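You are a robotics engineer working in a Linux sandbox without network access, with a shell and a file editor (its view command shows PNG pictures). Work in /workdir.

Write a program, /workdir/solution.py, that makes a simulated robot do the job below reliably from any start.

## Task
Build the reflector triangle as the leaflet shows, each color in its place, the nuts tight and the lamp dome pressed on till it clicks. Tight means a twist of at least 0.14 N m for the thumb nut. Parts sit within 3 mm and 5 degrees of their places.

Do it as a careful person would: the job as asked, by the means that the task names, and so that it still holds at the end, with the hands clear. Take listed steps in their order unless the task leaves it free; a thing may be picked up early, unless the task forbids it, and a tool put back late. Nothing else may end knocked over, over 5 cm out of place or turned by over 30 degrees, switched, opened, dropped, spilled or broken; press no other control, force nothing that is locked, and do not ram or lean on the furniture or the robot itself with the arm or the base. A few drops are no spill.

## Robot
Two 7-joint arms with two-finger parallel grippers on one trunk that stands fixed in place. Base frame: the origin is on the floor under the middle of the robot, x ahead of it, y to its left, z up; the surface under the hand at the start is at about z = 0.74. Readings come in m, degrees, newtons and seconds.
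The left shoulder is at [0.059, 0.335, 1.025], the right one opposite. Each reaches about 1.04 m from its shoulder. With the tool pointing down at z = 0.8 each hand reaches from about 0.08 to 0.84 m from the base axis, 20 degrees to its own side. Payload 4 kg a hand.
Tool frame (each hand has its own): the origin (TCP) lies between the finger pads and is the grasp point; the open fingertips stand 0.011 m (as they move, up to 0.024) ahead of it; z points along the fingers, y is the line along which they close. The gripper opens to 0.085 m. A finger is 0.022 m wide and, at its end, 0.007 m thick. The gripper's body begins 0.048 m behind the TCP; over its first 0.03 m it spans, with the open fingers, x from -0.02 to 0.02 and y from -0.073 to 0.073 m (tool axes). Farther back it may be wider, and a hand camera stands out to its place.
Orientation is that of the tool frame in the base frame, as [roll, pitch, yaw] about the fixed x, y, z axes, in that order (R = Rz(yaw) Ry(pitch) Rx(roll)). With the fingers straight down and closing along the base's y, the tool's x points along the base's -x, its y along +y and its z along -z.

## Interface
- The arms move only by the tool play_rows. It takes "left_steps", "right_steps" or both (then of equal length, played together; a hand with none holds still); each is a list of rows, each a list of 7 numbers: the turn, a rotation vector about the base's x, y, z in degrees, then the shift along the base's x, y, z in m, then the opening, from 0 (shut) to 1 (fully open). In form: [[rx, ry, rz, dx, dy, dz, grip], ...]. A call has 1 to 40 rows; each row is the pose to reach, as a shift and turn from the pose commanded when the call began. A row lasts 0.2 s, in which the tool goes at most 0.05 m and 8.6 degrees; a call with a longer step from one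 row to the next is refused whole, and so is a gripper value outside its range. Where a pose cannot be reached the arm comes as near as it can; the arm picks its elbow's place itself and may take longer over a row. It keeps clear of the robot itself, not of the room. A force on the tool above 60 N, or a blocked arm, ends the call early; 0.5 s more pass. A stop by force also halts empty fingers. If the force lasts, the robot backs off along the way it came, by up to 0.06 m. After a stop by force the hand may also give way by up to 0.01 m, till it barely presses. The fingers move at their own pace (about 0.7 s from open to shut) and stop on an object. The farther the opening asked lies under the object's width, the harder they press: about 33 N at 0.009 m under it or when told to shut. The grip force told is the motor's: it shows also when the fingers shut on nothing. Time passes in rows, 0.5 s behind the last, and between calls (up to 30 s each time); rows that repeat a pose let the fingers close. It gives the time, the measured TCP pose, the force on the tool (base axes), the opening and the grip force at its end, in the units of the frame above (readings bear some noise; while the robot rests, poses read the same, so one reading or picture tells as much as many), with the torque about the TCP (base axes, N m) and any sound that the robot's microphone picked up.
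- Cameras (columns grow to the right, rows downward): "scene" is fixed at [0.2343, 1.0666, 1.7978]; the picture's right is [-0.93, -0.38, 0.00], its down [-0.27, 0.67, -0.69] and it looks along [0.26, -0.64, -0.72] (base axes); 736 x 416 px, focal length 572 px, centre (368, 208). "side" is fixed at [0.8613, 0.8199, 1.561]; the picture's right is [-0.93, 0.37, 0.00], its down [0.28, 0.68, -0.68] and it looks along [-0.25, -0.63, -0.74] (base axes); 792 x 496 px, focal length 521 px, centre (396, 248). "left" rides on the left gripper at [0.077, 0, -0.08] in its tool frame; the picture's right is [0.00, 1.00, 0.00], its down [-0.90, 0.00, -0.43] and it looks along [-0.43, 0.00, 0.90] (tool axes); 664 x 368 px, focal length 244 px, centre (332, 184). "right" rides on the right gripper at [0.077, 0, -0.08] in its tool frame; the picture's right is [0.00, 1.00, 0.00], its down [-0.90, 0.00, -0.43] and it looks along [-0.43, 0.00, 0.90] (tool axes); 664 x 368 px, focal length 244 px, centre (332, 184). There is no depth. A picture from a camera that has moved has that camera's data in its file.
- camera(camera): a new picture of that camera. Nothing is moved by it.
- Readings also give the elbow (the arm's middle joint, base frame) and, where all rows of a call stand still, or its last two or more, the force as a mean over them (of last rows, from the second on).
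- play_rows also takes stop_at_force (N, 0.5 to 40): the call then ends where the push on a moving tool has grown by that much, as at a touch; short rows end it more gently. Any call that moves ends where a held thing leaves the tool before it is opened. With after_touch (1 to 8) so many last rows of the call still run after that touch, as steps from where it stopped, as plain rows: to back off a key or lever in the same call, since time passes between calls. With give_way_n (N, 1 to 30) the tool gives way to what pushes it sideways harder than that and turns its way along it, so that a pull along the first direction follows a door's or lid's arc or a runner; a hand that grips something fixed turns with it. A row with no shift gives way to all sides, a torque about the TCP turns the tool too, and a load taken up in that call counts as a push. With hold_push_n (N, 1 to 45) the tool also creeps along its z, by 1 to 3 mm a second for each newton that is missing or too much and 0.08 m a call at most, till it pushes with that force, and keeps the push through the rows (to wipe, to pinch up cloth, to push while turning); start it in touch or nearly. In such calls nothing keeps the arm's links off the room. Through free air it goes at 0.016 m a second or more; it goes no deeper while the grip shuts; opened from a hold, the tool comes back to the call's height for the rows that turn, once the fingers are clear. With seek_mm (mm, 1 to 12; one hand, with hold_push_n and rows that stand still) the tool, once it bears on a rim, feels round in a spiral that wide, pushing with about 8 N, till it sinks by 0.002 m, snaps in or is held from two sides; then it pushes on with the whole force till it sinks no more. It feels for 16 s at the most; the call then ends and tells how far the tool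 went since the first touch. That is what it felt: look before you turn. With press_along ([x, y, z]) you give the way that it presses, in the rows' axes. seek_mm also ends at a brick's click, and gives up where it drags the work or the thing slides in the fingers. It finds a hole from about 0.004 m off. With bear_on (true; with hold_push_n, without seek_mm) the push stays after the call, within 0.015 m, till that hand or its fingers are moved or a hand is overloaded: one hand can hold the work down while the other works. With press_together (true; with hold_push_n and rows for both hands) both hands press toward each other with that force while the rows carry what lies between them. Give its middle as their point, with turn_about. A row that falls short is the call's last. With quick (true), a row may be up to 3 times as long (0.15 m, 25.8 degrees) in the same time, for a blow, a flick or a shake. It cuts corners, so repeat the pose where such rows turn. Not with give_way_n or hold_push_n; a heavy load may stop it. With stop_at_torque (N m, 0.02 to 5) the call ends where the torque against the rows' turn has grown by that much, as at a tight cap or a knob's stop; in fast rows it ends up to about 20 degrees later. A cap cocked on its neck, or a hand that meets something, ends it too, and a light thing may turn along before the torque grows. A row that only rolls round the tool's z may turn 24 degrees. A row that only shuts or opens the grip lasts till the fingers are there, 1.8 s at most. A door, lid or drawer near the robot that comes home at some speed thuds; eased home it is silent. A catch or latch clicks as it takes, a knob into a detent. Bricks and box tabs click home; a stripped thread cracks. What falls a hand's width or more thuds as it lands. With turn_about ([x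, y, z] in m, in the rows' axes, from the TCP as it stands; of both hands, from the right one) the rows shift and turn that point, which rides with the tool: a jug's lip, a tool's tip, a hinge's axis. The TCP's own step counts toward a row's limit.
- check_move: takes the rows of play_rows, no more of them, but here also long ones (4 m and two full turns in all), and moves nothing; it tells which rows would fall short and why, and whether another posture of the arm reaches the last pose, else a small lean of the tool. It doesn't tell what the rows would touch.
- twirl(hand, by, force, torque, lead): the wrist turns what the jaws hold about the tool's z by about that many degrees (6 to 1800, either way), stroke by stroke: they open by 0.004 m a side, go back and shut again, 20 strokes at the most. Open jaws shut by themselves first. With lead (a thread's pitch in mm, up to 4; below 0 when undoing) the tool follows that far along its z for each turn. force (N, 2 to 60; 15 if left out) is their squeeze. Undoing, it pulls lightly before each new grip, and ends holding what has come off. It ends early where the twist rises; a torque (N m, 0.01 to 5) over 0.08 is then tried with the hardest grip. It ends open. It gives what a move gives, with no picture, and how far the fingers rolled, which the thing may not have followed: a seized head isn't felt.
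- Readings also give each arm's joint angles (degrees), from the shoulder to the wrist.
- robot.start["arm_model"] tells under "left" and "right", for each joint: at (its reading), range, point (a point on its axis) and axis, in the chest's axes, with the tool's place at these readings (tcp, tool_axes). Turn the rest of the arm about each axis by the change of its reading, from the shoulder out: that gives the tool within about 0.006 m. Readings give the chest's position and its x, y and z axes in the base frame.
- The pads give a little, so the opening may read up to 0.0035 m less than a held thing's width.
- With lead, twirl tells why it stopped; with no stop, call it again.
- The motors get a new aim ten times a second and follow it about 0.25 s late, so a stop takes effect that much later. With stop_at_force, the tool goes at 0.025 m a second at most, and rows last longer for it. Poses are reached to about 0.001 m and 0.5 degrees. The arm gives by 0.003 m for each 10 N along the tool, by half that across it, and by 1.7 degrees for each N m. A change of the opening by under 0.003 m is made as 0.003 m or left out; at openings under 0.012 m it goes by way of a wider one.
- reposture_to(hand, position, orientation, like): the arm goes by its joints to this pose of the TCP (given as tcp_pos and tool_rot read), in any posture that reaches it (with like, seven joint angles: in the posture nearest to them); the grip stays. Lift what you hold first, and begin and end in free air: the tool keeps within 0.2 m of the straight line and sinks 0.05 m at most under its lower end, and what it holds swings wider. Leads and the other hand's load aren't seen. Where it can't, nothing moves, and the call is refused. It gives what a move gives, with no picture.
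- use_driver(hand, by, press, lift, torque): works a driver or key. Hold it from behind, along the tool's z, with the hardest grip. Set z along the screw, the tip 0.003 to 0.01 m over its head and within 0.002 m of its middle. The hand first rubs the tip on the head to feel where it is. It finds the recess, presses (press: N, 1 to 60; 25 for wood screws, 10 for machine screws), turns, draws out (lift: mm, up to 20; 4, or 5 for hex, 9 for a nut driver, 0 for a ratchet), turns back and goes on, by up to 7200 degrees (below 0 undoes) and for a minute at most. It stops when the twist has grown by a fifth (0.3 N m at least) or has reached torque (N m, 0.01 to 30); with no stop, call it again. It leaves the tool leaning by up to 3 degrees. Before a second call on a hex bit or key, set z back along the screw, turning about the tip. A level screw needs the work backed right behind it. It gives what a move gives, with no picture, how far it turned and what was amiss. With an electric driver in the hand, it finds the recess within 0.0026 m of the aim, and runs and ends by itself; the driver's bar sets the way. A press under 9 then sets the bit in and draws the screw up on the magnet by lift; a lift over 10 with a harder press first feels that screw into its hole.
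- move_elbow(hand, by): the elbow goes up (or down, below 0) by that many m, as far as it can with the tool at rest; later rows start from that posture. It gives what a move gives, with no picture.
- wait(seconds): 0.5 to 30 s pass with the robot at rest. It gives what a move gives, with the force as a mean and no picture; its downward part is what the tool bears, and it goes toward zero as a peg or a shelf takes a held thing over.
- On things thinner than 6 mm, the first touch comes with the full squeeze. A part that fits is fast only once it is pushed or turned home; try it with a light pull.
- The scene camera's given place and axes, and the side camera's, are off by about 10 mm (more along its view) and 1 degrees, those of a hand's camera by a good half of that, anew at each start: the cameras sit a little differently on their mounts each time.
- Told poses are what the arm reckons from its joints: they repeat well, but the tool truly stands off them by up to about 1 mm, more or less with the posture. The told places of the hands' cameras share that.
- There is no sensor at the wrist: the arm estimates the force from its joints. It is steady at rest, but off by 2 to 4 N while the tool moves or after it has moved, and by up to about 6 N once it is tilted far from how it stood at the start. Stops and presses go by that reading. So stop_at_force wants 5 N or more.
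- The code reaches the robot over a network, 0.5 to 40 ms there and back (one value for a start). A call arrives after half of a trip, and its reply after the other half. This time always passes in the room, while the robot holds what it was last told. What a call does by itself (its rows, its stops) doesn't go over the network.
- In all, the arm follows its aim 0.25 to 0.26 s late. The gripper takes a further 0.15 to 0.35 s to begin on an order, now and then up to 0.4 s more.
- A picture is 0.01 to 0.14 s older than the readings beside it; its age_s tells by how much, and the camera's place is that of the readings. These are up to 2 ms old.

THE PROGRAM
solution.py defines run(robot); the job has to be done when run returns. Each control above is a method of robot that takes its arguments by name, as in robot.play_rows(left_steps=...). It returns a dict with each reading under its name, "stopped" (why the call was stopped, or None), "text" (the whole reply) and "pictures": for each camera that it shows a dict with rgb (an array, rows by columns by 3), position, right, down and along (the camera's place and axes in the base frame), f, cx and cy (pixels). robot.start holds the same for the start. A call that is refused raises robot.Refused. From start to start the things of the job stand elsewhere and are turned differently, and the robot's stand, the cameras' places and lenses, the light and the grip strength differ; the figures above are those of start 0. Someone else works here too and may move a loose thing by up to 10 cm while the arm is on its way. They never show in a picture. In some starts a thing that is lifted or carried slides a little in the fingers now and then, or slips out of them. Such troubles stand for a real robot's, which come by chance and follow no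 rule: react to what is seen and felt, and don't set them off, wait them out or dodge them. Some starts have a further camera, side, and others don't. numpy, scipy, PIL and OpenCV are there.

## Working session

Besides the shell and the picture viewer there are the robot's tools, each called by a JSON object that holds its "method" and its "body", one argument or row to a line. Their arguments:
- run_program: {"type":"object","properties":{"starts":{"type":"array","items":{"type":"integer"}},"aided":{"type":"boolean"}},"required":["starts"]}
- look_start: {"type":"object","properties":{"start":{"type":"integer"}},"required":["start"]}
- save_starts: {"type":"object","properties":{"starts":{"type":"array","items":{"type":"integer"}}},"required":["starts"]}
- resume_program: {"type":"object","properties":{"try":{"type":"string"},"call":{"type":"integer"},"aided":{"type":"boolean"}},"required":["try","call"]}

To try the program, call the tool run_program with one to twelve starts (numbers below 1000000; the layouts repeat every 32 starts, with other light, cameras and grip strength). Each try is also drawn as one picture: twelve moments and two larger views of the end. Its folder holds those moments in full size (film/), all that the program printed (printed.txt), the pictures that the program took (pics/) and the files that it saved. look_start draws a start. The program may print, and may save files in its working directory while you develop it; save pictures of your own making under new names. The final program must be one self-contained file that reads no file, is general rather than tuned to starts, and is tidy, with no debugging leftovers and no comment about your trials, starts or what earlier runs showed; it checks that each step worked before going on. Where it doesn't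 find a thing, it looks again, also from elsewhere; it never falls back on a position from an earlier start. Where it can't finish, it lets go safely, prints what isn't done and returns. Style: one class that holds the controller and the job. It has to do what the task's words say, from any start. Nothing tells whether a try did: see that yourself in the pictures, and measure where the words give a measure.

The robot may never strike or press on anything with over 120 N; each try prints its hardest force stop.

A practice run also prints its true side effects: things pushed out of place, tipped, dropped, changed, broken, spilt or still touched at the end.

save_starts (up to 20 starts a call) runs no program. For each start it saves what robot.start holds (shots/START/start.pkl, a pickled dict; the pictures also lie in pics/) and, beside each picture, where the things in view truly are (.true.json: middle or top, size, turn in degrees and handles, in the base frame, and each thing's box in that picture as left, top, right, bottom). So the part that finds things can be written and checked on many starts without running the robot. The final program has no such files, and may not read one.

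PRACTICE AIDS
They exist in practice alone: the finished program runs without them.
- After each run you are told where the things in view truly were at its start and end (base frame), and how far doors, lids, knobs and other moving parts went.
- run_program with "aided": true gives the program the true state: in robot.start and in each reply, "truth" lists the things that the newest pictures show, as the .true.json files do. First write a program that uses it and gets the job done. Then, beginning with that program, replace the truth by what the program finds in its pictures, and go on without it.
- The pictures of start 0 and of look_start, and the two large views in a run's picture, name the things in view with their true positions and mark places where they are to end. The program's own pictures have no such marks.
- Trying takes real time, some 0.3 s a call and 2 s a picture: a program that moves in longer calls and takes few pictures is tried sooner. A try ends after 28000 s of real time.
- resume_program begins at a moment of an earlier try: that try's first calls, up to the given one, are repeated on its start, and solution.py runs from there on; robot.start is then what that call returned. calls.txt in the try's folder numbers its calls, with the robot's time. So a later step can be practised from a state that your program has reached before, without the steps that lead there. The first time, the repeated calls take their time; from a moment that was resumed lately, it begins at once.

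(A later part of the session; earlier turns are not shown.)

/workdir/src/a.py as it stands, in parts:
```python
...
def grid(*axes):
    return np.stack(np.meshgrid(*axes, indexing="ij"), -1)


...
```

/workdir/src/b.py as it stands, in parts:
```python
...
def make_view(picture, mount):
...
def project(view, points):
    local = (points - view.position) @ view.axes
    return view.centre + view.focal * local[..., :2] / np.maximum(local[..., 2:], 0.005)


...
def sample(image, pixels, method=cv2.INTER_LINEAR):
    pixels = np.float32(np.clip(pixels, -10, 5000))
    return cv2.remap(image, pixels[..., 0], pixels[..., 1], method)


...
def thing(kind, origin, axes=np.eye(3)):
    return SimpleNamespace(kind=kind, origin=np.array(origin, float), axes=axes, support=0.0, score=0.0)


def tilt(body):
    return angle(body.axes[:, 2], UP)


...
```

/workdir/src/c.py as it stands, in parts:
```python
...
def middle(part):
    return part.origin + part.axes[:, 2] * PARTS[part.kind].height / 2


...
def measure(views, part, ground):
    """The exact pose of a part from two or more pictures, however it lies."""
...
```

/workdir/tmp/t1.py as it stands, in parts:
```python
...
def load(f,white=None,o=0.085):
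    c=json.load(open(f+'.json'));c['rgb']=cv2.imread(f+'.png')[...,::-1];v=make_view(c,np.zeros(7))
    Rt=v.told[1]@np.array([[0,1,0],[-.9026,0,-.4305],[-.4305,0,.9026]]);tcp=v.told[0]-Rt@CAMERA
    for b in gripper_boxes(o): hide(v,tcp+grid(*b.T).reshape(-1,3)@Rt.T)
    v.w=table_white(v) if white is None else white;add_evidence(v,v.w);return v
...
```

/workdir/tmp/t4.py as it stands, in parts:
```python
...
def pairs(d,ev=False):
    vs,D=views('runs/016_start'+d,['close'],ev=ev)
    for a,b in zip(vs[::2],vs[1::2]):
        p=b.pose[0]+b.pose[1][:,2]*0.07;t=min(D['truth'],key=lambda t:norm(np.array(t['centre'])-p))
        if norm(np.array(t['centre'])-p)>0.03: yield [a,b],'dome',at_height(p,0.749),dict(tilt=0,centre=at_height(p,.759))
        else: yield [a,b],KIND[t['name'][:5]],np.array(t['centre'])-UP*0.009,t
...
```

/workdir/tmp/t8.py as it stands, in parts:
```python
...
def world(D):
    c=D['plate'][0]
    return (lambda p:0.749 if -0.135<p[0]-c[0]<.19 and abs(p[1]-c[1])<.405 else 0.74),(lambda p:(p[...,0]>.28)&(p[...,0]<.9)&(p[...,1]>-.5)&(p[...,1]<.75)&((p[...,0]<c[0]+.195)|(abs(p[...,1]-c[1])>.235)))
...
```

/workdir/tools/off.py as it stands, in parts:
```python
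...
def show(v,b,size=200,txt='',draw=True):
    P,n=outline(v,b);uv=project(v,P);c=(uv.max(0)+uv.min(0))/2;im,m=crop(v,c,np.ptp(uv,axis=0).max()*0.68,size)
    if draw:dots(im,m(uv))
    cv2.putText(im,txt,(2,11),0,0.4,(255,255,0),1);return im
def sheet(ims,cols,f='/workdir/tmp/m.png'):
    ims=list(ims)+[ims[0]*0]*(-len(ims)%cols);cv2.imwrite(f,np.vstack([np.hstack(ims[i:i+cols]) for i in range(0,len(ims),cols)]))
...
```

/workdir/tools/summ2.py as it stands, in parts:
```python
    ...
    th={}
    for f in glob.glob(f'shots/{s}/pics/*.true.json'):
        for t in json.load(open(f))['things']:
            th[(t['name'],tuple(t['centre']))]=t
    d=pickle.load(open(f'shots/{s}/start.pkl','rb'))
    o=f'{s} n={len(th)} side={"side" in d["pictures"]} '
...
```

```bash
cd /workdir; cat src/b.py src/c.py
```

```text
# ---------------------------------------------------------------- pictures

def make_view(picture, mount):
    axes = Rotation.from_matrix(np.array([picture["right"], picture["down"], picture["along"]]).T).as_matrix()
    view = SimpleNamespace(rgb=np.float32(picture["rgb"]), centre=np.array([picture["cx"], picture["cy"]]) - 0.5,
                           told=(np.array(picture["position"]), axes, picture["f"]))
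    view.free = np.zeros(view.rgb.shape[:2], np.uint8)
    view.free[3:-3, 3:-3] = 1
    return remount(view, mount)


def remount(view, mount):
    """Corrects the told camera pose by the mount's turn, shift and focal length error."""
    position, axes, focal = view.told
    view.position = position + axes @ mount[3:6]
    view.axes = axes @ turn(mount[:3])
    view.focal = focal * (1 + mount[6])
    return view


def project(view, points):
    local = (points - view.position) @ view.axes
    return view.centre + view.focal * local[..., :2] / np.maximum(local[..., 2:], 0.005)


def rays(view, pixels):
    flat = (pixels - view.centre) / view.focal
    return np.concatenate([flat, np.ones_like(flat[..., :1])], -1) @ view.axes.T


def sample(image, pixels, method=cv2.INTER_LINEAR):
    pixels = np.float32(np.clip(pixels, -10, 5000))
    return cv2.remap(image, pixels[..., 0], pixels[..., 1], method)


def in_sight(view, points):
    return sample(view.free, project(view, points)[None], cv2.INTER_NEAREST)[0] > 0


def hide(view, points):
    """Marks the convex body spanned by the points as blocking the view."""
    hull = cv2.convexHull(np.int32(np.round(project(view, points))))
    cv2.fillConvexPoly(view.free, hull, 0)
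    cv2.polylines(view.free, [hull], True, 0, 5)


def ramp(value, zero, one):
    return np.clip((value - zero) / (one - zero), 0, 1)


def table_white(view):
    """The colour that this camera gives the bare table."""
    spots = grid(np.arange(0.32, 0.82, 0.005), np.arange(-0.45, 0.7, 0.005), [0.74]).reshape(-1, 3)
    colours = sample(view.rgb, project(view, spots[in_sight(view, spots)])[None])[0]
    bright = colours[colours[:, 1] > 0.7 * np.percentile(colours[:, 1], 90)]
    blueness = bright[:, 2] / (bright[:, 0] + 1)
    return np.median(bright[blueness > 0.85 * np.percentile(blueness, 95)], axis=0)


EDGE_DIRECTIONS = 8
COLOURS = ["red", "orange", "yellow", "green", "pale", "grey", "dark", "wood"]


def add_evidence(view, white):
    """Maps from -1 (against) to 1 (for): one for each direction of an edge, then one for each colour."""
    image = cv2.GaussianBlur(view.rgb, (0, 0), 1.0) / np.float32(white)
    r, g, b = np.moveaxis(image, -1, 0)
    value = np.maximum(np.maximum(r, g), b)
    saturation = (value - np.minimum(np.minimum(r, g), b)) / (value + 0.04)
    hue = (g - b) / np.maximum(r - b, 0.02)
    warm = r >= value
    neutral = ramp(saturation, 0.34, 0.2)
    colours = [warm * ramp(saturation, 0.25, 0.4) * ramp(hue, 0.26, 0.16),
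               warm * ramp(saturation, 0.45, 0.6) * ramp(hue, 0.1, 0.18) * ramp(hue, 0.56, 0.48),
               warm * ramp(saturation, 0.56, 0.68) * ramp(hue, 0.48, 0.58),
               ramp((g - r) / (g + 0.04), 0.1, 0.25),
               neutral * ramp(value, 0.35, 0.5),
               neutral * ramp(value, 0.15, 0.45) * ramp(value, 1.15, 0.85),
               ramp(saturation, 0.45, 0.3) * ramp(value, 0.6, 0.4),
               warm * ramp(saturation, 0.18, 0.3) * ramp(saturation, 0.7, 0.6) * ramp(hue, 0.35, 0.45)]
    dx, dy = cv2.Sobel(image, -1, 1, 0, scale=1 / 8), cv2.Sobel(image, -1, 0, 1, scale=1 / 8)
    xx, xy, yy = dot(dx, dx), dot(dx, dy), dot(dy, dy)
    strong = ramp(np.sqrt(xx + yy) / (value + 0.3), 0.01, 0.035)
    edges = []
    for c, s, _ in np.float32(heading(np.arange(EDGE_DIRECTIONS) * 180 / EDGE_DIRECTIONS)):
        power = c * c * xx + 2 * c * s * xy + s * s * yy
        end = np.int32(np.round([2 * c, 2 * s]))
        crest = cv2.dilate(power, cv2.line(np.zeros((5, 5), np.uint8), 2 - end, 2 + end, 1))
        edges.append(strong * ramp(power / (xx + yy + 1e-9), 0.6, 0.85) * ramp(power / (crest + 1e-9), 0.3, 0.8))
    view.evidence = (2 * np.float32(edges + colours) - 1) * view.free
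    view.image = view.rgb / np.float32(white)


def colour_map(view, colour):
    return view.evidence[EDGE_DIRECTIONS + COLOURS.index(colour)]


def find_edges(view, points, normals, reach, contrast=None):
    """Searches up to `reach` pixels along each normal. Returns the edges' pixels and which were found."""
    pixels = project(view, points)
    steps = np.arange(-reach - 2, reach + 2.01, 0.25)
    lines = pixels[:, None] + steps[:, None] * normals[:, None]
    across = normals[:, None, ::-1] * [-1, 1]
    profiles = sum(sample(view.image, lines + k * across, cv2.INTER_CUBIC) for k in (-1, 0, 1)) / 3
    slopes = 4 * ndimage.gaussian_filter1d(profiles, 2.5, axis=1, order=1)
    strength = norm(slopes) if contrast is None else slopes @ contrast
    middle = strength[:, 8:-8]
    peaks = middle * (middle >= strength[:, 7:-9]) * (middle >= strength[:, 9:-7])
    best = (peaks * (1 - 0.4 * (steps[8:-8] / reach) ** 2)).argmax(1)
    edges = pixels + normals * steps[8:-8][best, None]
    unhidden = sample(view.free, edges[None], cv2.INTER_NEAREST)[0] > 0
    return edges, (peaks[np.arange(len(best)), best] > 0.018) & unhidden & in_sight(view, points)


# ---------------------------------------------------------------- outlines and fitting

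def thing(kind, origin, axes=np.eye(3)):
    return SimpleNamespace(kind=kind, origin=np.array(origin, float), axes=axes, support=0.0, score=0.0)


def tilt(body):
    return angle(body.axes[:, 2], UP)


def plate_outline(view, plate):
    """The plate's outline in this view: points, and their normals in the picture."""
    shape = PLATES[plate.kind]
    points, normals = plate.origin + shape.points @ plate.axes.T, shape.normals @ plate.axes.T
    wall_seen = dot(view.told[0] - points, normals) > 0
    points = points - np.outer(wall_seen * shape.thickness, plate.axes[:, 2])
    along = unit(project(view, points + 1e-4 * np.cross(plate.axes[:, 2], normals)) - project(view, points))
    return points, along[:, ::-1] * [-1, 1]


def section_outlines(view, profile, feet, axes, count):
    """Outlines of one convex turned section in many poses: points, and their normals in the picture."""
    radii, heights = profile.T
    feet, axes = feet[:, None], axes[:, None]
    sight = unit(feet + axes * heights.mean() - view.position)
    right = unit(np.cross(view.axes[:, 1], sight))
    ring = heading(np.arange(count) * 360 / count)
    normals = outward = ring[:, :1] * right + ring[:, 1:2] * np.cross(sight, right)
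    for _ in range(2):
        axial = dot(normals, axes)[..., None]
        radial = normals - axial * axes
        widest = (axial * heights + norm(radial)[..., None] * radii).argmax(-1)
        points = feet + heights[widest][..., None] * axes + radii[widest][..., None] * unit(radial)
        ray = points - view.position
        normals = unit(outward - sight * (dot(ray, outward) / dot(ray, sight))[..., None])
    return points, unit((normals @ view.axes)[..., :2])


def part_outlines(view, kind, feet, axes, count):
    """For each section of a part in many poses: its outline, pixels inside it, and what the other section hides."""
    layers = []
    for colour, profile in PARTS[kind].sections:
        points, normals = section_outlines(view, profile, feet, axes, count)
        pixels = project(view, points)
        middle = pixels.mean(1, keepdims=True)
        inner = middle + (pixels - middle) * np.resize([0.85, 0.5, 0.75], count)[:, None]
        shown = np.ones(pixels.shape[:2], bool)
        layers.append(SimpleNamespace(colour=colour, points=points, normals=normals, pixels=pixels, inner=inner,
                                      edge_shown=shown, inner_shown=shown))
    if len(layers) == 2:
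        from_above = dot(view.position - feet, axes) > PARTS[kind].sections[0][1][-1, 1]
        for back, front, behind in ((*layers, from_above), (*layers[::-1], ~from_above)):
            def outside(pixels):
                return (pixels @ front.normals.swapaxes(1, 2) - dot(front.pixels, front.normals)[:, None]).max(-1) > 0.5
            back.inner_shown = outside(back.inner) | ~behind[:, None]
            back.edge_shown = outside(back.pixels) | (~behind[:, None] & (back.colour != front.colour))
    return layers


def outline(view, body):
    if body.kind in PLATES:
        return plate_outline(view, body)
    layers = part_outlines(view, body.kind, body.origin[None], body.axes[None, :, 2], 48)
    return (np.vstack([layer.points[layer.edge_shown] for layer in layers]),
            np.vstack([layer.normals[layer.edge_shown] for layer in layers]))


def fit(views, body, slack, reaches=(3, 2, 1.5)):
    """Moves a body until its outline lies on the pictures' edges. `slack` is how far it may be off at first:
    along x, y, z in millimetres, then about x, y, z. The last view is trusted; the others may be shifted
    a little. The result's support is the share of its outline that was found."""
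    body = thing(body.kind, body.origin, body.axes)
    contrast = PLATES[body.kind].contrast if body.kind in PLATES else None
    prior = np.diag((np.r_[MM * np.array(slack[:3]), np.radians(slack[3:]), [0.5 * MM] * 3] + 1e-6) ** -2)
    moved = np.zeros(9)
    for reach in reaches:
        rows, misses, visible = [], [], 0
        for view in views:
            earlier = view is not views[-1]
            points, normals = outline(view, thing(body.kind, body.origin + earlier * moved[6:], body.axes))
            edges, found = find_edges(view, points, normals, reach, contrast)
            visible += in_sight(view, points).sum()
            pixels = project(view, points)
            slope = np.c_[view.focal * normals, -dot(normals, pixels - view.centre)] @ view.axes.T
            slope /= np.maximum((points - view.position) @ view.axes[:, 2:], 0.005)
            rows.append(np.c_[slope, np.cross(points - body.origin, slope), earlier * slope][found])
            misses.append(dot(edges - pixels, normals)[found])
        rows, misses, step = np.vstack(rows), np.concatenate(misses), np.zeros(9)
        for scale in (reach, reach / 2, reach / 3, reach / 3):
            weighted = rows.T * 0.5 / (1 + ((misses - rows @ step) / scale) ** 2)
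            step = np.linalg.solve(weighted @ rows + prior, weighted @ misses - prior @ moved)
        moved += step
        body.origin, body.axes = body.origin + step[:3], turn(np.degrees(step[3:6])) @ body.axes
        body.support = (abs(misses - rows @ step) < 0.9).sum() / max(visible, 20)
    return body


def top_view(views, colour, z, cell):
    """The spots of a level grid at height z, and the evidence for the colour at each."""
    spots = grid(np.arange(0.15, 1.0, cell), np.arange(-0.6, 0.95, cell), [z])[:, :, 0]
    seen = sum(sample(np.float32(view.free), project(view, spots)) for view in views)
    total = sum(sample(colour_map(view, colour), project(view, spots)) for view in views)
    return spots, total / np.maximum(seen, 1)


def search_plate(views, kind, z):
    """The place and turn at which a triangle of the plate's colour best matches the pictures."""
    cell = 0.004
    spots, mosaic = top_view(views, PLATES[kind].colour, z, cell)
    offsets = grid(cell * np.arange(-40, 41), cell * np.arange(-40, 41), [0.0])[:, :, 0]
    options = []
    for yaw in range(-60, 60, 4):
        local = offsets @ turn(UP * yaw)
        beyond = np.maximum((local @ -unit(CORNERS).T).max(-1) - norm(CORNERS[0]) / 2, norm(local) - norm(CORNERS[0]))
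        solid = (beyond < BORDER) & (norm(local[:, :, None] - SEATS).min(-1) > 0.018)
        around = (beyond > BORDER) & (beyond < BORDER + 0.016)
        match = cv2.filter2D(mosaic, -1, np.float32(solid / solid.sum() - 0.7 * around / around.sum()),
                             borderType=cv2.BORDER_CONSTANT)
        options.append((match.max(), yaw, spots.reshape(-1, 3)[match.argmax()]))
    _, yaw, spot = max(options, key=lambda option: option[0])
    return thing(kind, spot, turn(UP * yaw))


def calibrate_mount(views, plate):
    """Finds a hand camera's mount, and the back plate, from views all round it. Also returns the least
    share of the plate's outline that agrees in any of the views."""
    def placed(x):
        return thing("back", plate.origin + x[7:10], turn(UP * x[10]) @ plate.axes)

    def misses(x):
        return [(dot(project(view, outline(remount(view, x[:7]), placed(x))[0]) - edges, normals) + x[11])[found]
                for view, normals, edges, found in matches]

    spread = np.array([1, 1, 1, 0.008, 0.008, 0.008, 0.002, 0.02, 0.02, 0.02, 5, 0.3])
    x = np.zeros(12)
    for reach in (16, 8, 3, 2, 2):
        matches = []
        for view in views:
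            points, normals = outline(remount(view, x[:7]), placed(x))
            matches.append((view, normals, *find_edges(view, points, normals, reach, PLATES["back"].contrast)))
        x = least_squares(lambda x: np.concatenate(misses(x) + [x / spread]), x, loss="cauchy",
                          f_scale=reach / 3, x_scale=spread, max_nfev=12).x
    agreement = min((abs(miss) < 1.5).sum() / max(in_sight(view, outline(view, placed(x))[0]).sum(), 30)
                    for view, miss in zip(views, misses(x)))
    return x[:7], placed(x), agreement


# ---------------------------------------------------------------- finding round parts

def spread_axes():
    """Directions all round, the first one up and the last one down."""
    rings = [(0, 1), (12, 6), (24, 12), (40, 12), (60, 16), (80, 20), (95, 20), (115, 18), (135, 12), (158, 8), (180, 1)]
    return np.array([turn(slant * heading(360.0 * i / count)) @ UP for slant, count in rings for i in range(count)])


ALL_AXES = spread_axes()


def middle(part):
    return part.origin + part.axes[:, 2] * PARTS[part.kind].height / 2


def posed(kind, centre, axis):
    return thing(kind, centre - axis * PARTS[kind].height / 2, swing(UP, unit(axis + [1e-6, 0, 0])))


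def scan(view, kind, centres, axes, span, stride=2):
    """Slides a part, in each of many poses, up to `span` pixels over the picture. Returns for each pose
    its best score, from -1 to 1, and the pixel at which its centre then lies."""
    centres, axes = np.broadcast_arrays(np.atleast_2d(centres), np.atleast_2d(axes))
    layers = part_outlines(view, kind, centres - axes * PARTS[kind].height / 2, axes, 24)
    edge_count = sum(layer.edge_shown.sum(1, keepdims=True) for layer in layers)
    inner_count = sum(layer.inner_shown.sum(1, keepdims=True) for layer in layers)
    probes = []
    for layer in layers:
        direction = np.round(np.arctan2(layer.normals[..., 1], layer.normals[..., 0]) * EDGE_DIRECTIONS / np.pi)
        colour = np.full(direction.shape, EDGE_DIRECTIONS + COLOURS.index(layer.colour))
        probes += [(layer.pixels, direction % EDGE_DIRECTIONS, 0.5 * layer.edge_shown / edge_count),
                   (layer.inner, colour, 0.35 * layer.inner_shown / inner_count),
                   (layer.pixels + 2.5 * layer.normals, colour, -0.15 * layer.edge_shown / edge_count)]
    pixels, maps, weights = (np.concatenate(column, 1) for column in zip(*probes))
    pixels, (_, height, width) = np.int32(np.round(pixels)), view.evidence.shape
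    steps = np.arange(-span, span + 1, stride, dtype=np.int32)[:, None]
    columns = np.clip(pixels[:, None, :, 0] + steps, 0, width - 1)
    rows = (np.clip(pixels[:, None, :, 1] + steps, 0, height - 1) + np.int32(maps)[:, None] * height) * width
    values = view.evidence.take(columns[:, :, None] + rows[:, None]).reshape(len(axes), len(steps) ** 2, -1)
    scores = (values @ np.float32(weights)[..., None])[..., 0]
    return scores.max(1), project(view, centres) + grid(steps[:, 0], steps[:, 0]).reshape(-1, 2)[scores.argmax(1)]


def score(views, part):
    return np.mean([scan(view, part.kind, middle(part), part.axes[:, 2], 2, 1)[0] for view in views])


def on_level(view, pixels, z):
    ray = rays(view, pixels)
    return view.position + ray * (z - view.position[2]) / np.minimum(ray[..., 2:], -0.05)


def detect(view, ground, allowed):
    """All round parts in a picture, roughly. `ground` gives the height under a point and `allowed` whether
    parts are looked for there."""
    height, width = view.free.shape
    spots = on_level(view, grid(np.arange(12, width, 24), np.arange(12, height, 24)).reshape(-1, 2), 0.758)
    spots = spots[in_sight(view, spots) & allowed(spots) & (norm(spots - view.position) < 0.5)]
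    candidates = []
    for kind in PARTS if len(spots) else ():
        for axis in (UP, -UP) if kind in ("white", "flasher") else (UP,):
            scores, pixels = scan(view, kind, spots, axis, 12)
            for best in np.argsort(-scores)[:min(16, (scores > 0).sum())]:
                centre = on_level(view, pixels[best], 0.758)
                z = ground(centre) + PARTS[kind].height / 2
                turned, places = scan(view, kind, on_level(view, pixels[best], z), ALL_AXES, 8)
                turned -= 0.04 * (1 - ALL_AXES[:, 2]) ** 0.3
                part = posed(kind, on_level(view, places[turned.argmax()], z), ALL_AXES[turned.argmax()])
                part.score = score([view], part)
                candidates.append(part)
    parts = []
    for part in sorted(candidates, key=lambda part: -part.score):
        if part.score > 0.1 and allowed(middle(part)) and not any(overlap(part, other) for other in parts):
            parts.append(part)
    return parts


def overlap(a, b):
    return norm((middle(a) - middle(b))[:2]) < 0.7 * (PARTS[a.kind].radius + PARTS[b.kind].radius)


def lowest(kind, axis):
    """The height of a part's lowest point over its foot."""
    radii, heights = PARTS[kind].profile.T
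    return (heights * axis[2] - radii * norm(axis[:2])).min()


def measure(views, part, ground):
    """The exact pose of a part from two or more pictures, however it lies."""
    scans = [scan(view, part.kind, middle(part), ALL_AXES, 22) for view in views]
    options = []
    for index in [0, -1, *np.argsort(-sum(scores for scores, _ in scans))[:10]]:
        sights = [unit(rays(view, pixels[index])) for view, (_, pixels) in zip(views, scans)]
        across = [np.eye(3) - np.outer(sight, sight) for sight in sights]
        centre = np.linalg.solve(sum(across) + 0.003 * np.eye(3),
                                 sum(a @ view.position for a, view in zip(across, views)) + 0.003 * middle(part))
        guess = posed(part.kind, centre, ALL_AXES[index])
        level = len(options) < 2
        found = fit(views, guess, (3, 3, 3, 0, 0, 0) if level else (3, 3, 3, 10, 10, 10))
        gap = found.origin[2] + lowest(part.kind, found.axes[:, 2]) - ground(middle(found))
        found.score = score(views, found)
        resting = level and abs(gap) < 0.003
        if resting:
            sight = middle(found) - views[-1].position
            found.origin = found.origin - 0.7 * gap * sight / sight[2]
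        bonus = 0.05 * resting + 0.03 * (level and index == 0) - 20 * max(-gap - 0.003, 0) * level
        options.append((found.score + 0.3 * found.support + bonus, found))
    return max(options, key=lambda option: option[0])[1]
```

```bash
cd /workdir; cat src/d.py src/collect.py tools/off.py
```

```text
# ---------------------------------------------------------------- the controller and the job

HANDS = ("left", "right")
SIDE = {"left": 1, "right": -1}
OTHER = {"left": "right", "right": "left"}


class TriangleBuilder:
    """Drives both arms through the job. A step that goes wrong raises RuntimeError and is tried afresh."""

    def __init__(self, robot):
        self.robot = robot
        self.now = robot.start
        chest, chest_axes = np.array(self.now["chest position"]), np.array(self.now["chest axes"])
        self.shoulder = {hand: chest + np.array([0.059, 0.335 * SIDE[hand], 0]) @ chest_axes for hand in HANDS}
        self.opening = dict.fromkeys(HANDS, FULL_OPENING)
        self.mount = {hand: np.zeros(7) for hand in HANDS}
        self.white = {}
        self.plate = None
        self.face = None
        self.loose = []
        self.fitted = {}

    # ------------------------------------------------------------ moving

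    def pose(self, hand):
        axes = Rotation.from_euler("xyz", self.now[hand + "_tool_rot"], degrees=True).as_matrix()
        return np.array(self.now[hand + "_tcp_pos"]), axes

    def twist(self, hand, position, axes, near=180.0):
        """The hand's turn about its own axis; 0 and 360, with the camera towards the shoulder, are its limits."""
        upright = swing(axes[:, 2], -UP) @ axes
        twist = bearing(-upright[:, 0]) - bearing(position - self.shoulder[hand])
        return near + (twist - near + 180) % 360 - 180

    def reaches(self, hand, position, axes):
        arm = position - WRIST * axes[:, 2] - self.shoulder[hand]
        return (0.27 < norm(arm[:2]) and norm(arm) < 0.718 and angle(unit(arm), axes[:, 2]) < 125
                and 22 < self.twist(hand, position, axes) < 338)

    def row(self, hand, turned=(0, 0, 0), shift=(0, 0, 0)):
        return [*map(float, turned), *map(float, shift), float(self.opening[hand] / FULL_OPENING)]

    def play(self, hand, rows, **options):
        """Plays the rows. Returns whether they ended at a touch that was asked for."""
        self.now = self.robot.play_rows(**{hand + "_steps": rows}, **options)
        stopped = self.now["stopped"]
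        if stopped and "as much as was asked" not in self.now["text"]:
            raise RuntimeError(f"the {hand} arm stopped: {stopped}")
        return bool(stopped)

    def go(self, hand, *poses, opening=None, step=0.04):
        """Moves through the poses in straight lines, turning the way round that the wrist allows."""
        if opening is not None:
            self.opening[hand] = opening

        def state(position, axes, near=180.0):
            yaw = self.twist(hand, position, axes, near) + bearing(position - self.shoulder[hand])
            return np.r_[position, turn_vector(swing(-UP, axes[:, 2])), yaw]

        states = [state(*self.pose(hand), 180 - SIDE[hand] * self.now[hand + "_joint angles"][6])]
        for pose in poses:
            change = state(*pose) - states[-1]
            count = int(max(norm(change[:3]) / step, norm(change[3:]) / 7.5)) + 1
            states += list(np.linspace(states[-1], state(*pose), count + 1)[1:])
        path = [(s[:3], turn(s[3:6]) @ tool_axes(s[6])) for s in states]
        for first in range(0, len(path) - 1, 22):
            position, axes = path[first]
            self.play(hand, [self.row(hand, turn_vector(a @ axes.T), p - position) for p, a in path[first + 1:first + 23]])
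        position, axes = self.pose(hand)
        if norm(position - path[-1][0]) > 0.008 or norm(turn_vector(axes @ path[-1][1].T)) > 4:
            raise RuntimeError(f"the {hand} arm fell short of its aim")

    def shift(self, hand, by, step=0.03, **options):
        count = int(norm(by) / step) + 1
        return self.play(hand, [self.row(hand, shift=by * (i + 1) / count) for i in range(count)], **options)

    def lower(self, hand, depth, force=7):
        """Goes straight down. Returns whether it ended early at a touch."""
        return self.shift(hand, -UP * depth, step=0.003, stop_at_force=force)

    def grip(self, hand, opening):
        self.opening[hand] = opening
        self.play(hand, [self.row(hand)])

    def park(self, hand):
        position = self.shoulder[hand] + [0.3, 0.1 * SIDE[hand], 0.0]
        if norm(self.pose(hand)[0] - position) > 0.02:
            self.rise(hand)
            self.go(hand, (position, tool_axes(70.0 * SIDE[hand])))

    def rise(self, hand):
        """Takes the fingers up out of the parts, and inward if the arm is stretched."""
        position, axes = self.pose(hand)
        height = (self.plate.origin[2] if self.plate else 0.76) + 0.065 - position[2]
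        if height > 0.003:
            self.shift(hand, UP * height)

    # ------------------------------------------------------------ looking

    def look(self, hand):
        view = make_view(self.robot.camera(camera=hand)["pictures"][hand], self.mount[hand])
        position, axes = self.pose(hand)
        for box in gripper_boxes(self.now[hand + "_opening"]):
            hide(view, position + grid(*box.T).reshape(-1, 3) @ axes.T)
        if hand not in self.white:
            self.white[hand] = table_white(view)
        add_evidence(view, self.white[hand])
        return view

    def look_at(self, hand, point, offset, like):
        """Takes a picture with the point at this offset in the tool frame, from the reachable
        orientation that is nearest to `like`."""
        options = [like] + [turn(lean * heading(towards)) @ tool_axes(yaw) for yaw in range(0, 360, 15)
                            for towards in [bearing(point - self.shoulder[hand]) - 90] for lean in range(0, 50, 7)]
        for axes in sorted(options, key=lambda axes: -np.trace(axes @ like.T)):
            position = point - axes @ offset
            if self.reaches(hand, position, axes) and position[2] > point[2] + 0.06:
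                self.rise(hand)
                self.go(hand, (position, axes))
                return self.look(hand)
        raise RuntimeError(f"the {hand} camera cannot get to {point.round(2)}")

    def look_down(self, hand, x, y, distance=0.3):
        self.opening[hand] = FULL_OPENING
        point = np.array([x, y, 0.75])
        return self.look_at(hand, point, CAMERA + distance * unit(np.array([-0.2, 0, 1])),
                            tool_axes(bearing(point - self.shoulder[hand]) + 30 * SIDE[hand]))

    def calibrate(self, hand):
        self.park(OTHER[hand])
        for x, y in ((0.58, 0.2), (0.55, 0.0), (0.55, 0.35)):
            view = self.look_down(hand, x, y - 0.15 * (hand == "right"), 0.34)
            plate = fit([view], search_plate([view], "back", 0.754), (20, 20, 20, 2, 2, 5), (8, 4, 2))
            if plate.support < 0.6:
                continue
            plate = thing("back", plate.origin, turn(UP * bearing(plate.axes[:, 0])))
            outward = bearing(plate.origin - self.shoulder[hand])
            views = [view]
            for twist, lean, sideways in ((40, 25, 0.0), (90, 0, 0.04), (140, -30, -0.04), (200, 0, 0.0), (230, -35, 0.04),
                                          (290, 15, -0.04)):
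                views.append(self.look_at(hand, plate.origin, np.array([0.035, sideways, 0.13]),
                                          tool_axes(outward + twist * SIDE[hand], lean)))
            mount, plate, agreement = calibrate_mount(views, plate)
            if agreement > 0.6:
                self.mount[hand], self.plate = mount, plate
                return views
        raise RuntimeError(f"the {hand} camera did not find the back plate")

def run(robot):
    import sys,time,pickle,traceback
    sys.stdout=open('log.txt','w',buffering=1)
    np.set_printoptions(precision=4,suppress=True,linewidth=200)
    rec=[]
    class D(TriangleBuilder):
        tag='cal'
        def look(s,h):
            v=super().look(h)
            rec.append(dict(tag=s.tag,hand=h,rgb=np.uint8(v.rgb),told=v.told,centre=v.centre,free=v.free,pose=s.pose(h),opening=s.now[h+'_opening'],truth=s.now.get('truth')))
            print(s.tag,h,s.now['clock'],s.pose(h)[0],s.now[h+'_joint angles'],s.now[h+'_elbow']);return v
    b=D(robot);t0=time.time()
    try:
        for h,spots in (('right',((0.76,-0.12),(0.72,-0.38),(0.55,-0.33),(0.40,-0.20))),('left',((0.45,0.50),(0.72,0.48),(0.75,0.15),(0.42,0.10)))):
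            b.tag='cal';b.calibrate(h);print(h,b.mount[h],b.plate.origin,bearing(b.plate.axes[:,0]),b.white[h],time.time()-t0)
            b.tag='survey'
            for x,y in spots: b.look_down(h,x,y)
            T=[t for t in robot.start['truth'] if 'plate' not in t['name'] and (t['centre'][1]<0)==(h=='right')]
            T.sort(key=lambda t:-t['tilt']-10*(t['centre'][2]<0.752))
            seen=set();b.tag='close'
            P=[np.array(t['centre']) for t in T if t['name'][:5] not in seen and not seen.add(t['name'][:5])]
            if h=='left':P.append(b.plate.origin+[0.14,-0.125,0.005])
            for p in P:
                b.opening[h]=0.06
                like=tool_axes(bearing(p-b.shoulder[h])+30*SIDE[h])
                try:
                    b.look_at(h,p,np.array([0.03,0.06,0.1]),like);b.look_at(h,p+UP*-0.012,np.array([0,0,0.07]),like)
                except RuntimeError as e: print(e)
        b.tag='leaflet';b.look_at('left',b.plate.origin+[0.25,0.05,0.1],np.array([0.04,0,0.12]),tool_axes(20,45))
    except Exception: traceback.print_exc(file=sys.stdout)
    pickle.dump(dict(rec=rec,mount=b.mount,white=b.white,plate=(b.plate.origin,b.plate.axes),truth=robot.start['truth']),open('rec.pkl','wb'))
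    print(robot.start['truth'][0],time.time()-t0)
import pickle,glob,time,sys,os,json
exec(''.join(open('/workdir/src/'+n+'.py').read() for n in 'abc' if os.path.exists('/workdir/src/'+n+'.py')))
np.set_printoptions(precision=4,suppress=True,linewidth=200)
def views(d,tags=None,hand=None,ev=True,idx=None):
    D=pickle.load(open(d+'/rec.pkl','rb'));out=[]
    for i,r in enumerate(D['rec']):
        if (tags and r['tag'] not in tags) or (hand and r['hand']!=hand) or (idx is not None and i not in idx):continue
        v=SimpleNamespace(**r);v.i=i;v.rgb=np.float32(v.rgb);remount(v,D['mount'][v.hand]);v.white=D['white'][v.hand]
        if ev:add_evidence(v,v.white)
        else:v.image=v.rgb/np.float32(v.white)
        out.append(v)
    return out,D
def bgr(v,gam=0.8): return (255*np.clip(v.rgb/v.white.max()/1.45,0,1)**gam).astype(np.uint8)[...,::-1].copy()
def crop(v,c,half,size,gam=0.7):
    sc=size/2/half;c=np.array(c);X,Y=np.meshgrid(np.arange(size)/sc-half+c[0],np.arange(size)/sc-half+c[1])
    return sample(bgr(v,gam),np.stack([X,Y],-1),cv2.INTER_CUBIC),(lambda uv:((uv-c+half)*sc))
def dots(im,uv,col=(0,255,0),r=0.8):
    for p in uv:
        if abs(p).max()<9000:cv2.circle(im,(int(p[0]*16),int(p[1]*16)),int(r*16),col,-1,cv2.LINE_AA,4)
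def show(v,b,size=200,txt='',draw=True):
    P,n=outline(v,b);uv=project(v,P);c=(uv.max(0)+uv.min(0))/2;im,m=crop(v,c,np.ptp(uv,axis=0).max()*0.68,size)
    if draw:dots(im,m(uv))
    cv2.putText(im,txt,(2,11),0,0.4,(255,255,0),1);return im
def sheet(ims,cols,f='/workdir/tmp/m.png'):
    ims=list(ims)+[ims[0]*0]*(-len(ims)%cols);cv2.imwrite(f,np.vstack([np.hstack(ims[i:i+cols]) for i in range(0,len(ims),cols)]))
def classes(v):
    pal=np.array([(0,0,255),(0,128,255),(0,255,255),(0,255,0),(255,255,255),(140,140,140),(120,0,60)],np.uint8)
    e=v.evidence[8:];return pal[e.argmax(0)]*(e.max(0)>0)[...,None]
```

```bash
cd /workdir; ls; ls runs tools tmp; cat tmp/t8.py; cat tmp/t4.py
```

```text
pics
runs
shots
solution.py
src
start0
tmp
tools
runs:
003_start0
004_start0
005_start0
006_start0
007_start0
007_start3
007_start6
008_start0
008_start3
009_start0
010_start0
011_start0
012_start0
013_start0
014_start0
015_start0
016_start0
016_start33
016_start35
016_start38
016_start49
016_start55

tmp:
a.py
cal0L.npy
cal1.py
d1.py
d2.py
g.py
m.png
t1.py
t2.py
t3.py
t4.py
t5.py
t6.py
t7.py
t8.py

tools:
base.py
base2.py
geo.py
mont.py
off.py
sil.py
summ.py
summ2.py
vis.py
exec(open('tools/off.py').read())
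KIND={'white':'white','red r':'red','yello':'yellow','flash':'flasher','thumb':'nut'}
def world(D):
    c=D['plate'][0]
    return (lambda p:0.749 if -0.135<p[0]-c[0]<.19 and abs(p[1]-c[1])<.405 else 0.74),(lambda p:(p[...,0]>.28)&(p[...,0]<.9)&(p[...,1]>-.5)&(p[...,1]<.75)&((p[...,0]<c[0]+.195)|(abs(p[...,1]-c[1])>.235)))
if __name__=='__main__':
  good={};bad=[];t0=time.time();n=0
  for d in ('0','33','35','38','49','55'):
    vs,D=views('runs/016_start'+d,['survey']);g,al=world(D);T=[t for t in D['truth'] if t['name'][:5] in KIND];best=np.zeros(len(T))
    for v in vs:
        n+=1
        for p in detect(v,g,al):
            e=[norm((middle(p)-t['centre'])[:2]) for t in T];i=np.argmin(e)
            if e[i]<0.012 and KIND[T[i]['name'][:5]]==p.kind: good.setdefault(p.kind,[]).append(p.score);best[i]=max(best[i],p.score)
            else: bad.append((p.score,p.kind,show(v,p,100,f'{p.kind[:4]} {p.score:.2f} {tilt(p):.0f}',False)))
    print(d,best.round(2))
  for k,s in good.items():print(k,np.percentile(s,[0,10,25,50,90]).round(2))
  print((time.time()-t0)/n,len(bad));bad.sort(key=lambda b:-b[0]);sheet([b[2] for b in bad if b[0]<0.55 or b[1] not in('nut','dome')][:90],15)
exec(open('tools/off.py').read())
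KIND={'white':'white','red r':'red','yello':'yellow','flash':'flasher','thumb':'nut'}
def pairs(d,ev=False):
    vs,D=views('runs/016_start'+d,['close'],ev=ev)
    for a,b in zip(vs[::2],vs[1::2]):
        p=b.pose[0]+b.pose[1][:,2]*0.07;t=min(D['truth'],key=lambda t:norm(np.array(t['centre'])-p))
        if norm(np.array(t['centre'])-p)>0.03: yield [a,b],'dome',at_height(p,0.749),dict(tilt=0,centre=at_height(p,.759))
        else: yield [a,b],KIND[t['name'][:5]],np.array(t['centre'])-UP*0.009,t
if __name__=='__main__':
  ims=[]
  for d in ('33','35','55'):
    for vs,k,foot,t in pairs(d):
        b=fit(vs,thing(k,foot),(3,3,3,15,15,0),(5,3,2,1.5))
        print(d,k,t['tilt'],((b.origin-foot)*1000).round(1),round(tilt(b),1),round(b.support,2));ims.append((k,[show(v,b,190,k) for v in vs]))
  ims.sort(key=lambda x:x[0]);sheet([i for k,p in ims for i in p][:50],10)
```

View /workdir/start0/pics/000_side.png

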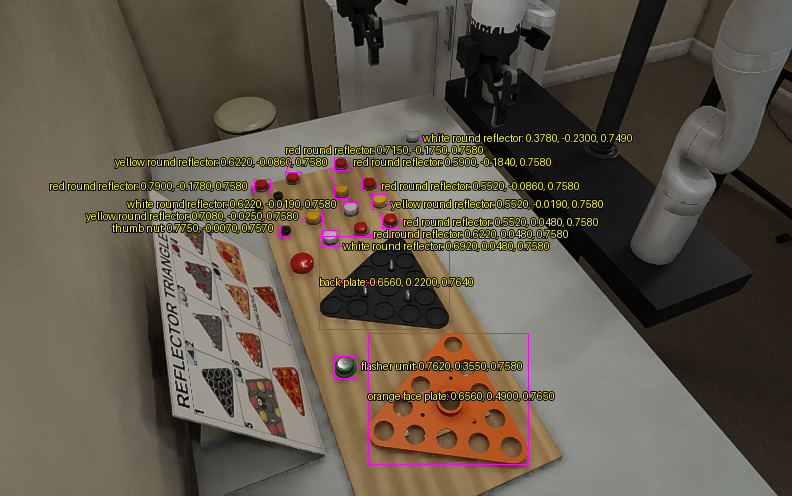

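```bash
cd /workdir; ls shots/1 shots/1/pics; cat > tmp/l1.py <<'E'
exec(open('tools/off.py').read())
ims=[]
for s in range(32):
    S=pickle.load(open(f'shots/{s}/start.pkl','rb'))
    T=[]
    for f in glob.glob(f'shots/{s}/pics/*.true.json')+glob.glob(f'shots/{s}/*.true.json'):
        j=json.load(open(f));T+= j if isinstance(j,list) else j.get('things',[])
    c=np.array([t['centre'] for t in T if t['name']=='back plate'][0])-[0.029,0,0]
    cam='side' if 'side' in S['pictures'] else 'left'
    v=make_view(S['pictures'][cam],np.zeros(7))
    g=grid(np.arange(0.30,-0.02,-0.002),np.arange(0.29,-0.27,-0.002))
    P=np.stack([c[0]+0.2+g[...,0]*0.5,c[1]+g[...,1],0.74+g[...,0]*0.866],-1)
    im=sample(v.rgb,project(v,P),cv2.INTER_CUBIC);im=np.uint8(np.clip(im/np.percentile(im,95)*235,0,255))[...,::-1].copy()
    cv2.putText(im,str(s),(2,12),0,0.45,(255,0,0),1);ims.append(im)
sheet(ims,6)
E
python3 tmp/l1.py
```

```text
shots/1:
pics
start.pkl

shots/1/pics:
000_left.json
000_left.png
000_left.true.json
000_right.json
000_right.png
000_right.true.json
000_scene.json
000_scene.png
000_scene.true.json
000_side.json
000_side.png
000_side.true.json
```

View /workdir/tmp/m.png

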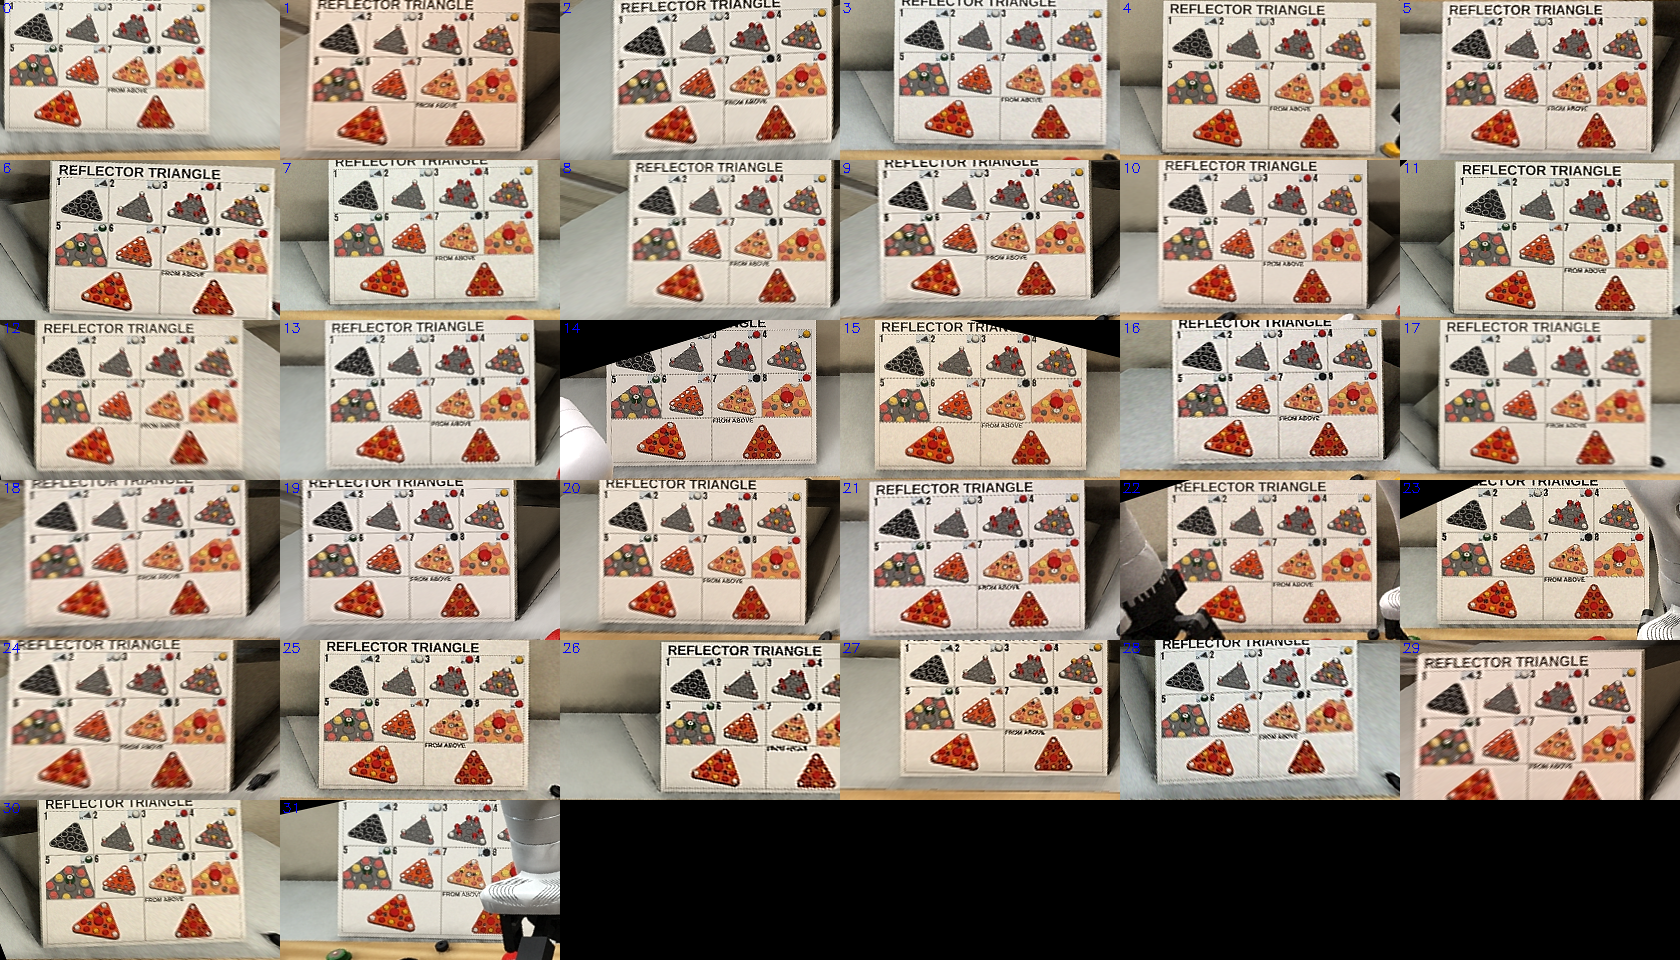

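```bash
cd /workdir; cat > tmp/t9.py <<'E'
exec(open('tmp/t4.py').read().split("if __name__")[0])
exec(open('tmp/t8.py').read().split("if __name__")[0])
ims=[];t0=time.time();n=0
for d in ('0','33','35','38','49','55'):
    D=pickle.load(open(f'runs/016_start{d}/rec.pkl','rb'));g,al=world(D)
    for vs,k,foot,t in pairs(d,True):
        t1=time.time();b=measure(vs,thing(k,foot+[0.002,-0.002,0]),g);n+=time.time()-t1
        print(d,k,t['tilt'],((middle(b)-t['centre'])*1000).round(1),round(tilt(b),1),round(b.support,2),round(b.score,2));ims.append((k,[show(v,b,140,f'{d} {k} {tilt(b):.0f}') for v in vs]))
print(n/len(ims))
ims.sort(key=lambda x:x[0]);sheet([i for k,p in ims for i in p],12)
E
python3 tmp/t9.py
```

```text
0 white 0 [ 0.8 -0.2  0.3] 0.0 0.96 0.61
0 yellow 0 [ 1.   0.5 -0.3] 0.0 0.97 0.8
0 red 0 [ 0.8  0.1 -0. ] 0.0 0.93 0.72
0 nut 0 [ 0.2  0.2 -0.6] 0.0 0.99 0.86
0 red 0 [-0.3  0.2 -0.2] 0.0 0.82 0.86
0 white 0 [0.3 0.6 0.4] 0.0 0.9 0.79
0 flasher 0 [-0.1  1.  -0.5] 0.0 1.0 0.73
0 dome 0 [-0.3  1.7  0.8] 0.0 0.86 0.91
33 yellow 25 [0.6 1.8 2.4] 25.5 0.88 0.66
33 red 0 [1.5 1.  0.1] 0.0 0.92 0.67
33 white 0 [2.  0.5 0.3] 0.0 0.93 0.59
33 nut 0 [ 0.4  2.2 -0.4] 0.0 1.0 0.94
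33 flasher 0 [0.2 1.2 0.2] 0.0 1.0 0.78
33 dome 0 [-0.2  1.9  1. ] 0.0 0.92 0.9
35 yellow 24 [ 0.  -0.3  0.8] 23.2 0.92 0.69
35 white 16 [-1.2  0.3  1.3] 14.6 0.93 0.64
35 red 0 [ 0.3 -0.  -0.1] 0.0 0.95 0.79
35 white 0 [0.8 0.4 0.6] 0.0 0.93 0.8
35 red 0 [0.7 0.4 0.4] 0.0 0.93 0.85
35 yellow 0 [0.8 0.3 0.4] 0.0 0.95 0.84
35 flasher 0 [0.9 0.7 0.7] 0.0 0.97 0.79
35 nut 0 [0.6 0.3 0.6] 0.0 1.0 0.88
35 dome 0 [-1.   1.5  1.5] 0.0 0.92 0.87
38 red 27 [ 0.1 -0.4  0.1] 27.3 0.83 0.73
38 yellow 26 [-1.6 -0.4  4.4] 28.3 0.7 0.54
38 white 0 [0.4 0.9 0.5] 0.0 0.91 0.59
38 red 0 [ 1.5 -1.   0.2] 0.0 0.96 0.84
38 white 0 [ 1.3 -2.1  0.6] 0.0 0.88 0.79
38 flasher 0 [ 2.2 -1.2  0.7] 0.0 1.0 0.77
38 nut 0 [ 0.7 -1.5  0. ] 0.0 1.0 0.94
38 dome 0 [-0.7 -0.7  0.6] 5.6 0.93 0.86
49 yellow 18 [-0.1  0.5  0.4] 17.5 0.89 0.73
49 red 0 [ 0.4  0.2 -0.5] 0.0 0.94 0.77
49 white 0 [-0.1 -0.1 -0. ] 0.0 0.9 0.58
49 nut 0 [-0.6  1.1 -0.7] 0.0 1.0 0.94
49 flasher 0 [-1.   0.8 -0.1] 0.0 1.0 0.72
49 dome 0 [-0.6  0.2  0.9] 0.0 0.86 0.91
55 yellow 23 [-0.5  0.5 -0.6] 24.2 0.93 0.69
55 red 17 [-0.5 -0.   0.8] 20.0 0.93 0.71
55 white 0 [-0.3  0.1  0.4] 0.0 0.95 0.67
55 nut 0 [-1.5  0.7 -0.5] 0.0 1.0 0.95
55 flasher 0 [0.4 1.6 0.5] 0.0 1.0 0.74
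55 dome 0 [-1.4  0.3  1. ] 0.0 0.89 0.88
0.16691039329351381
```

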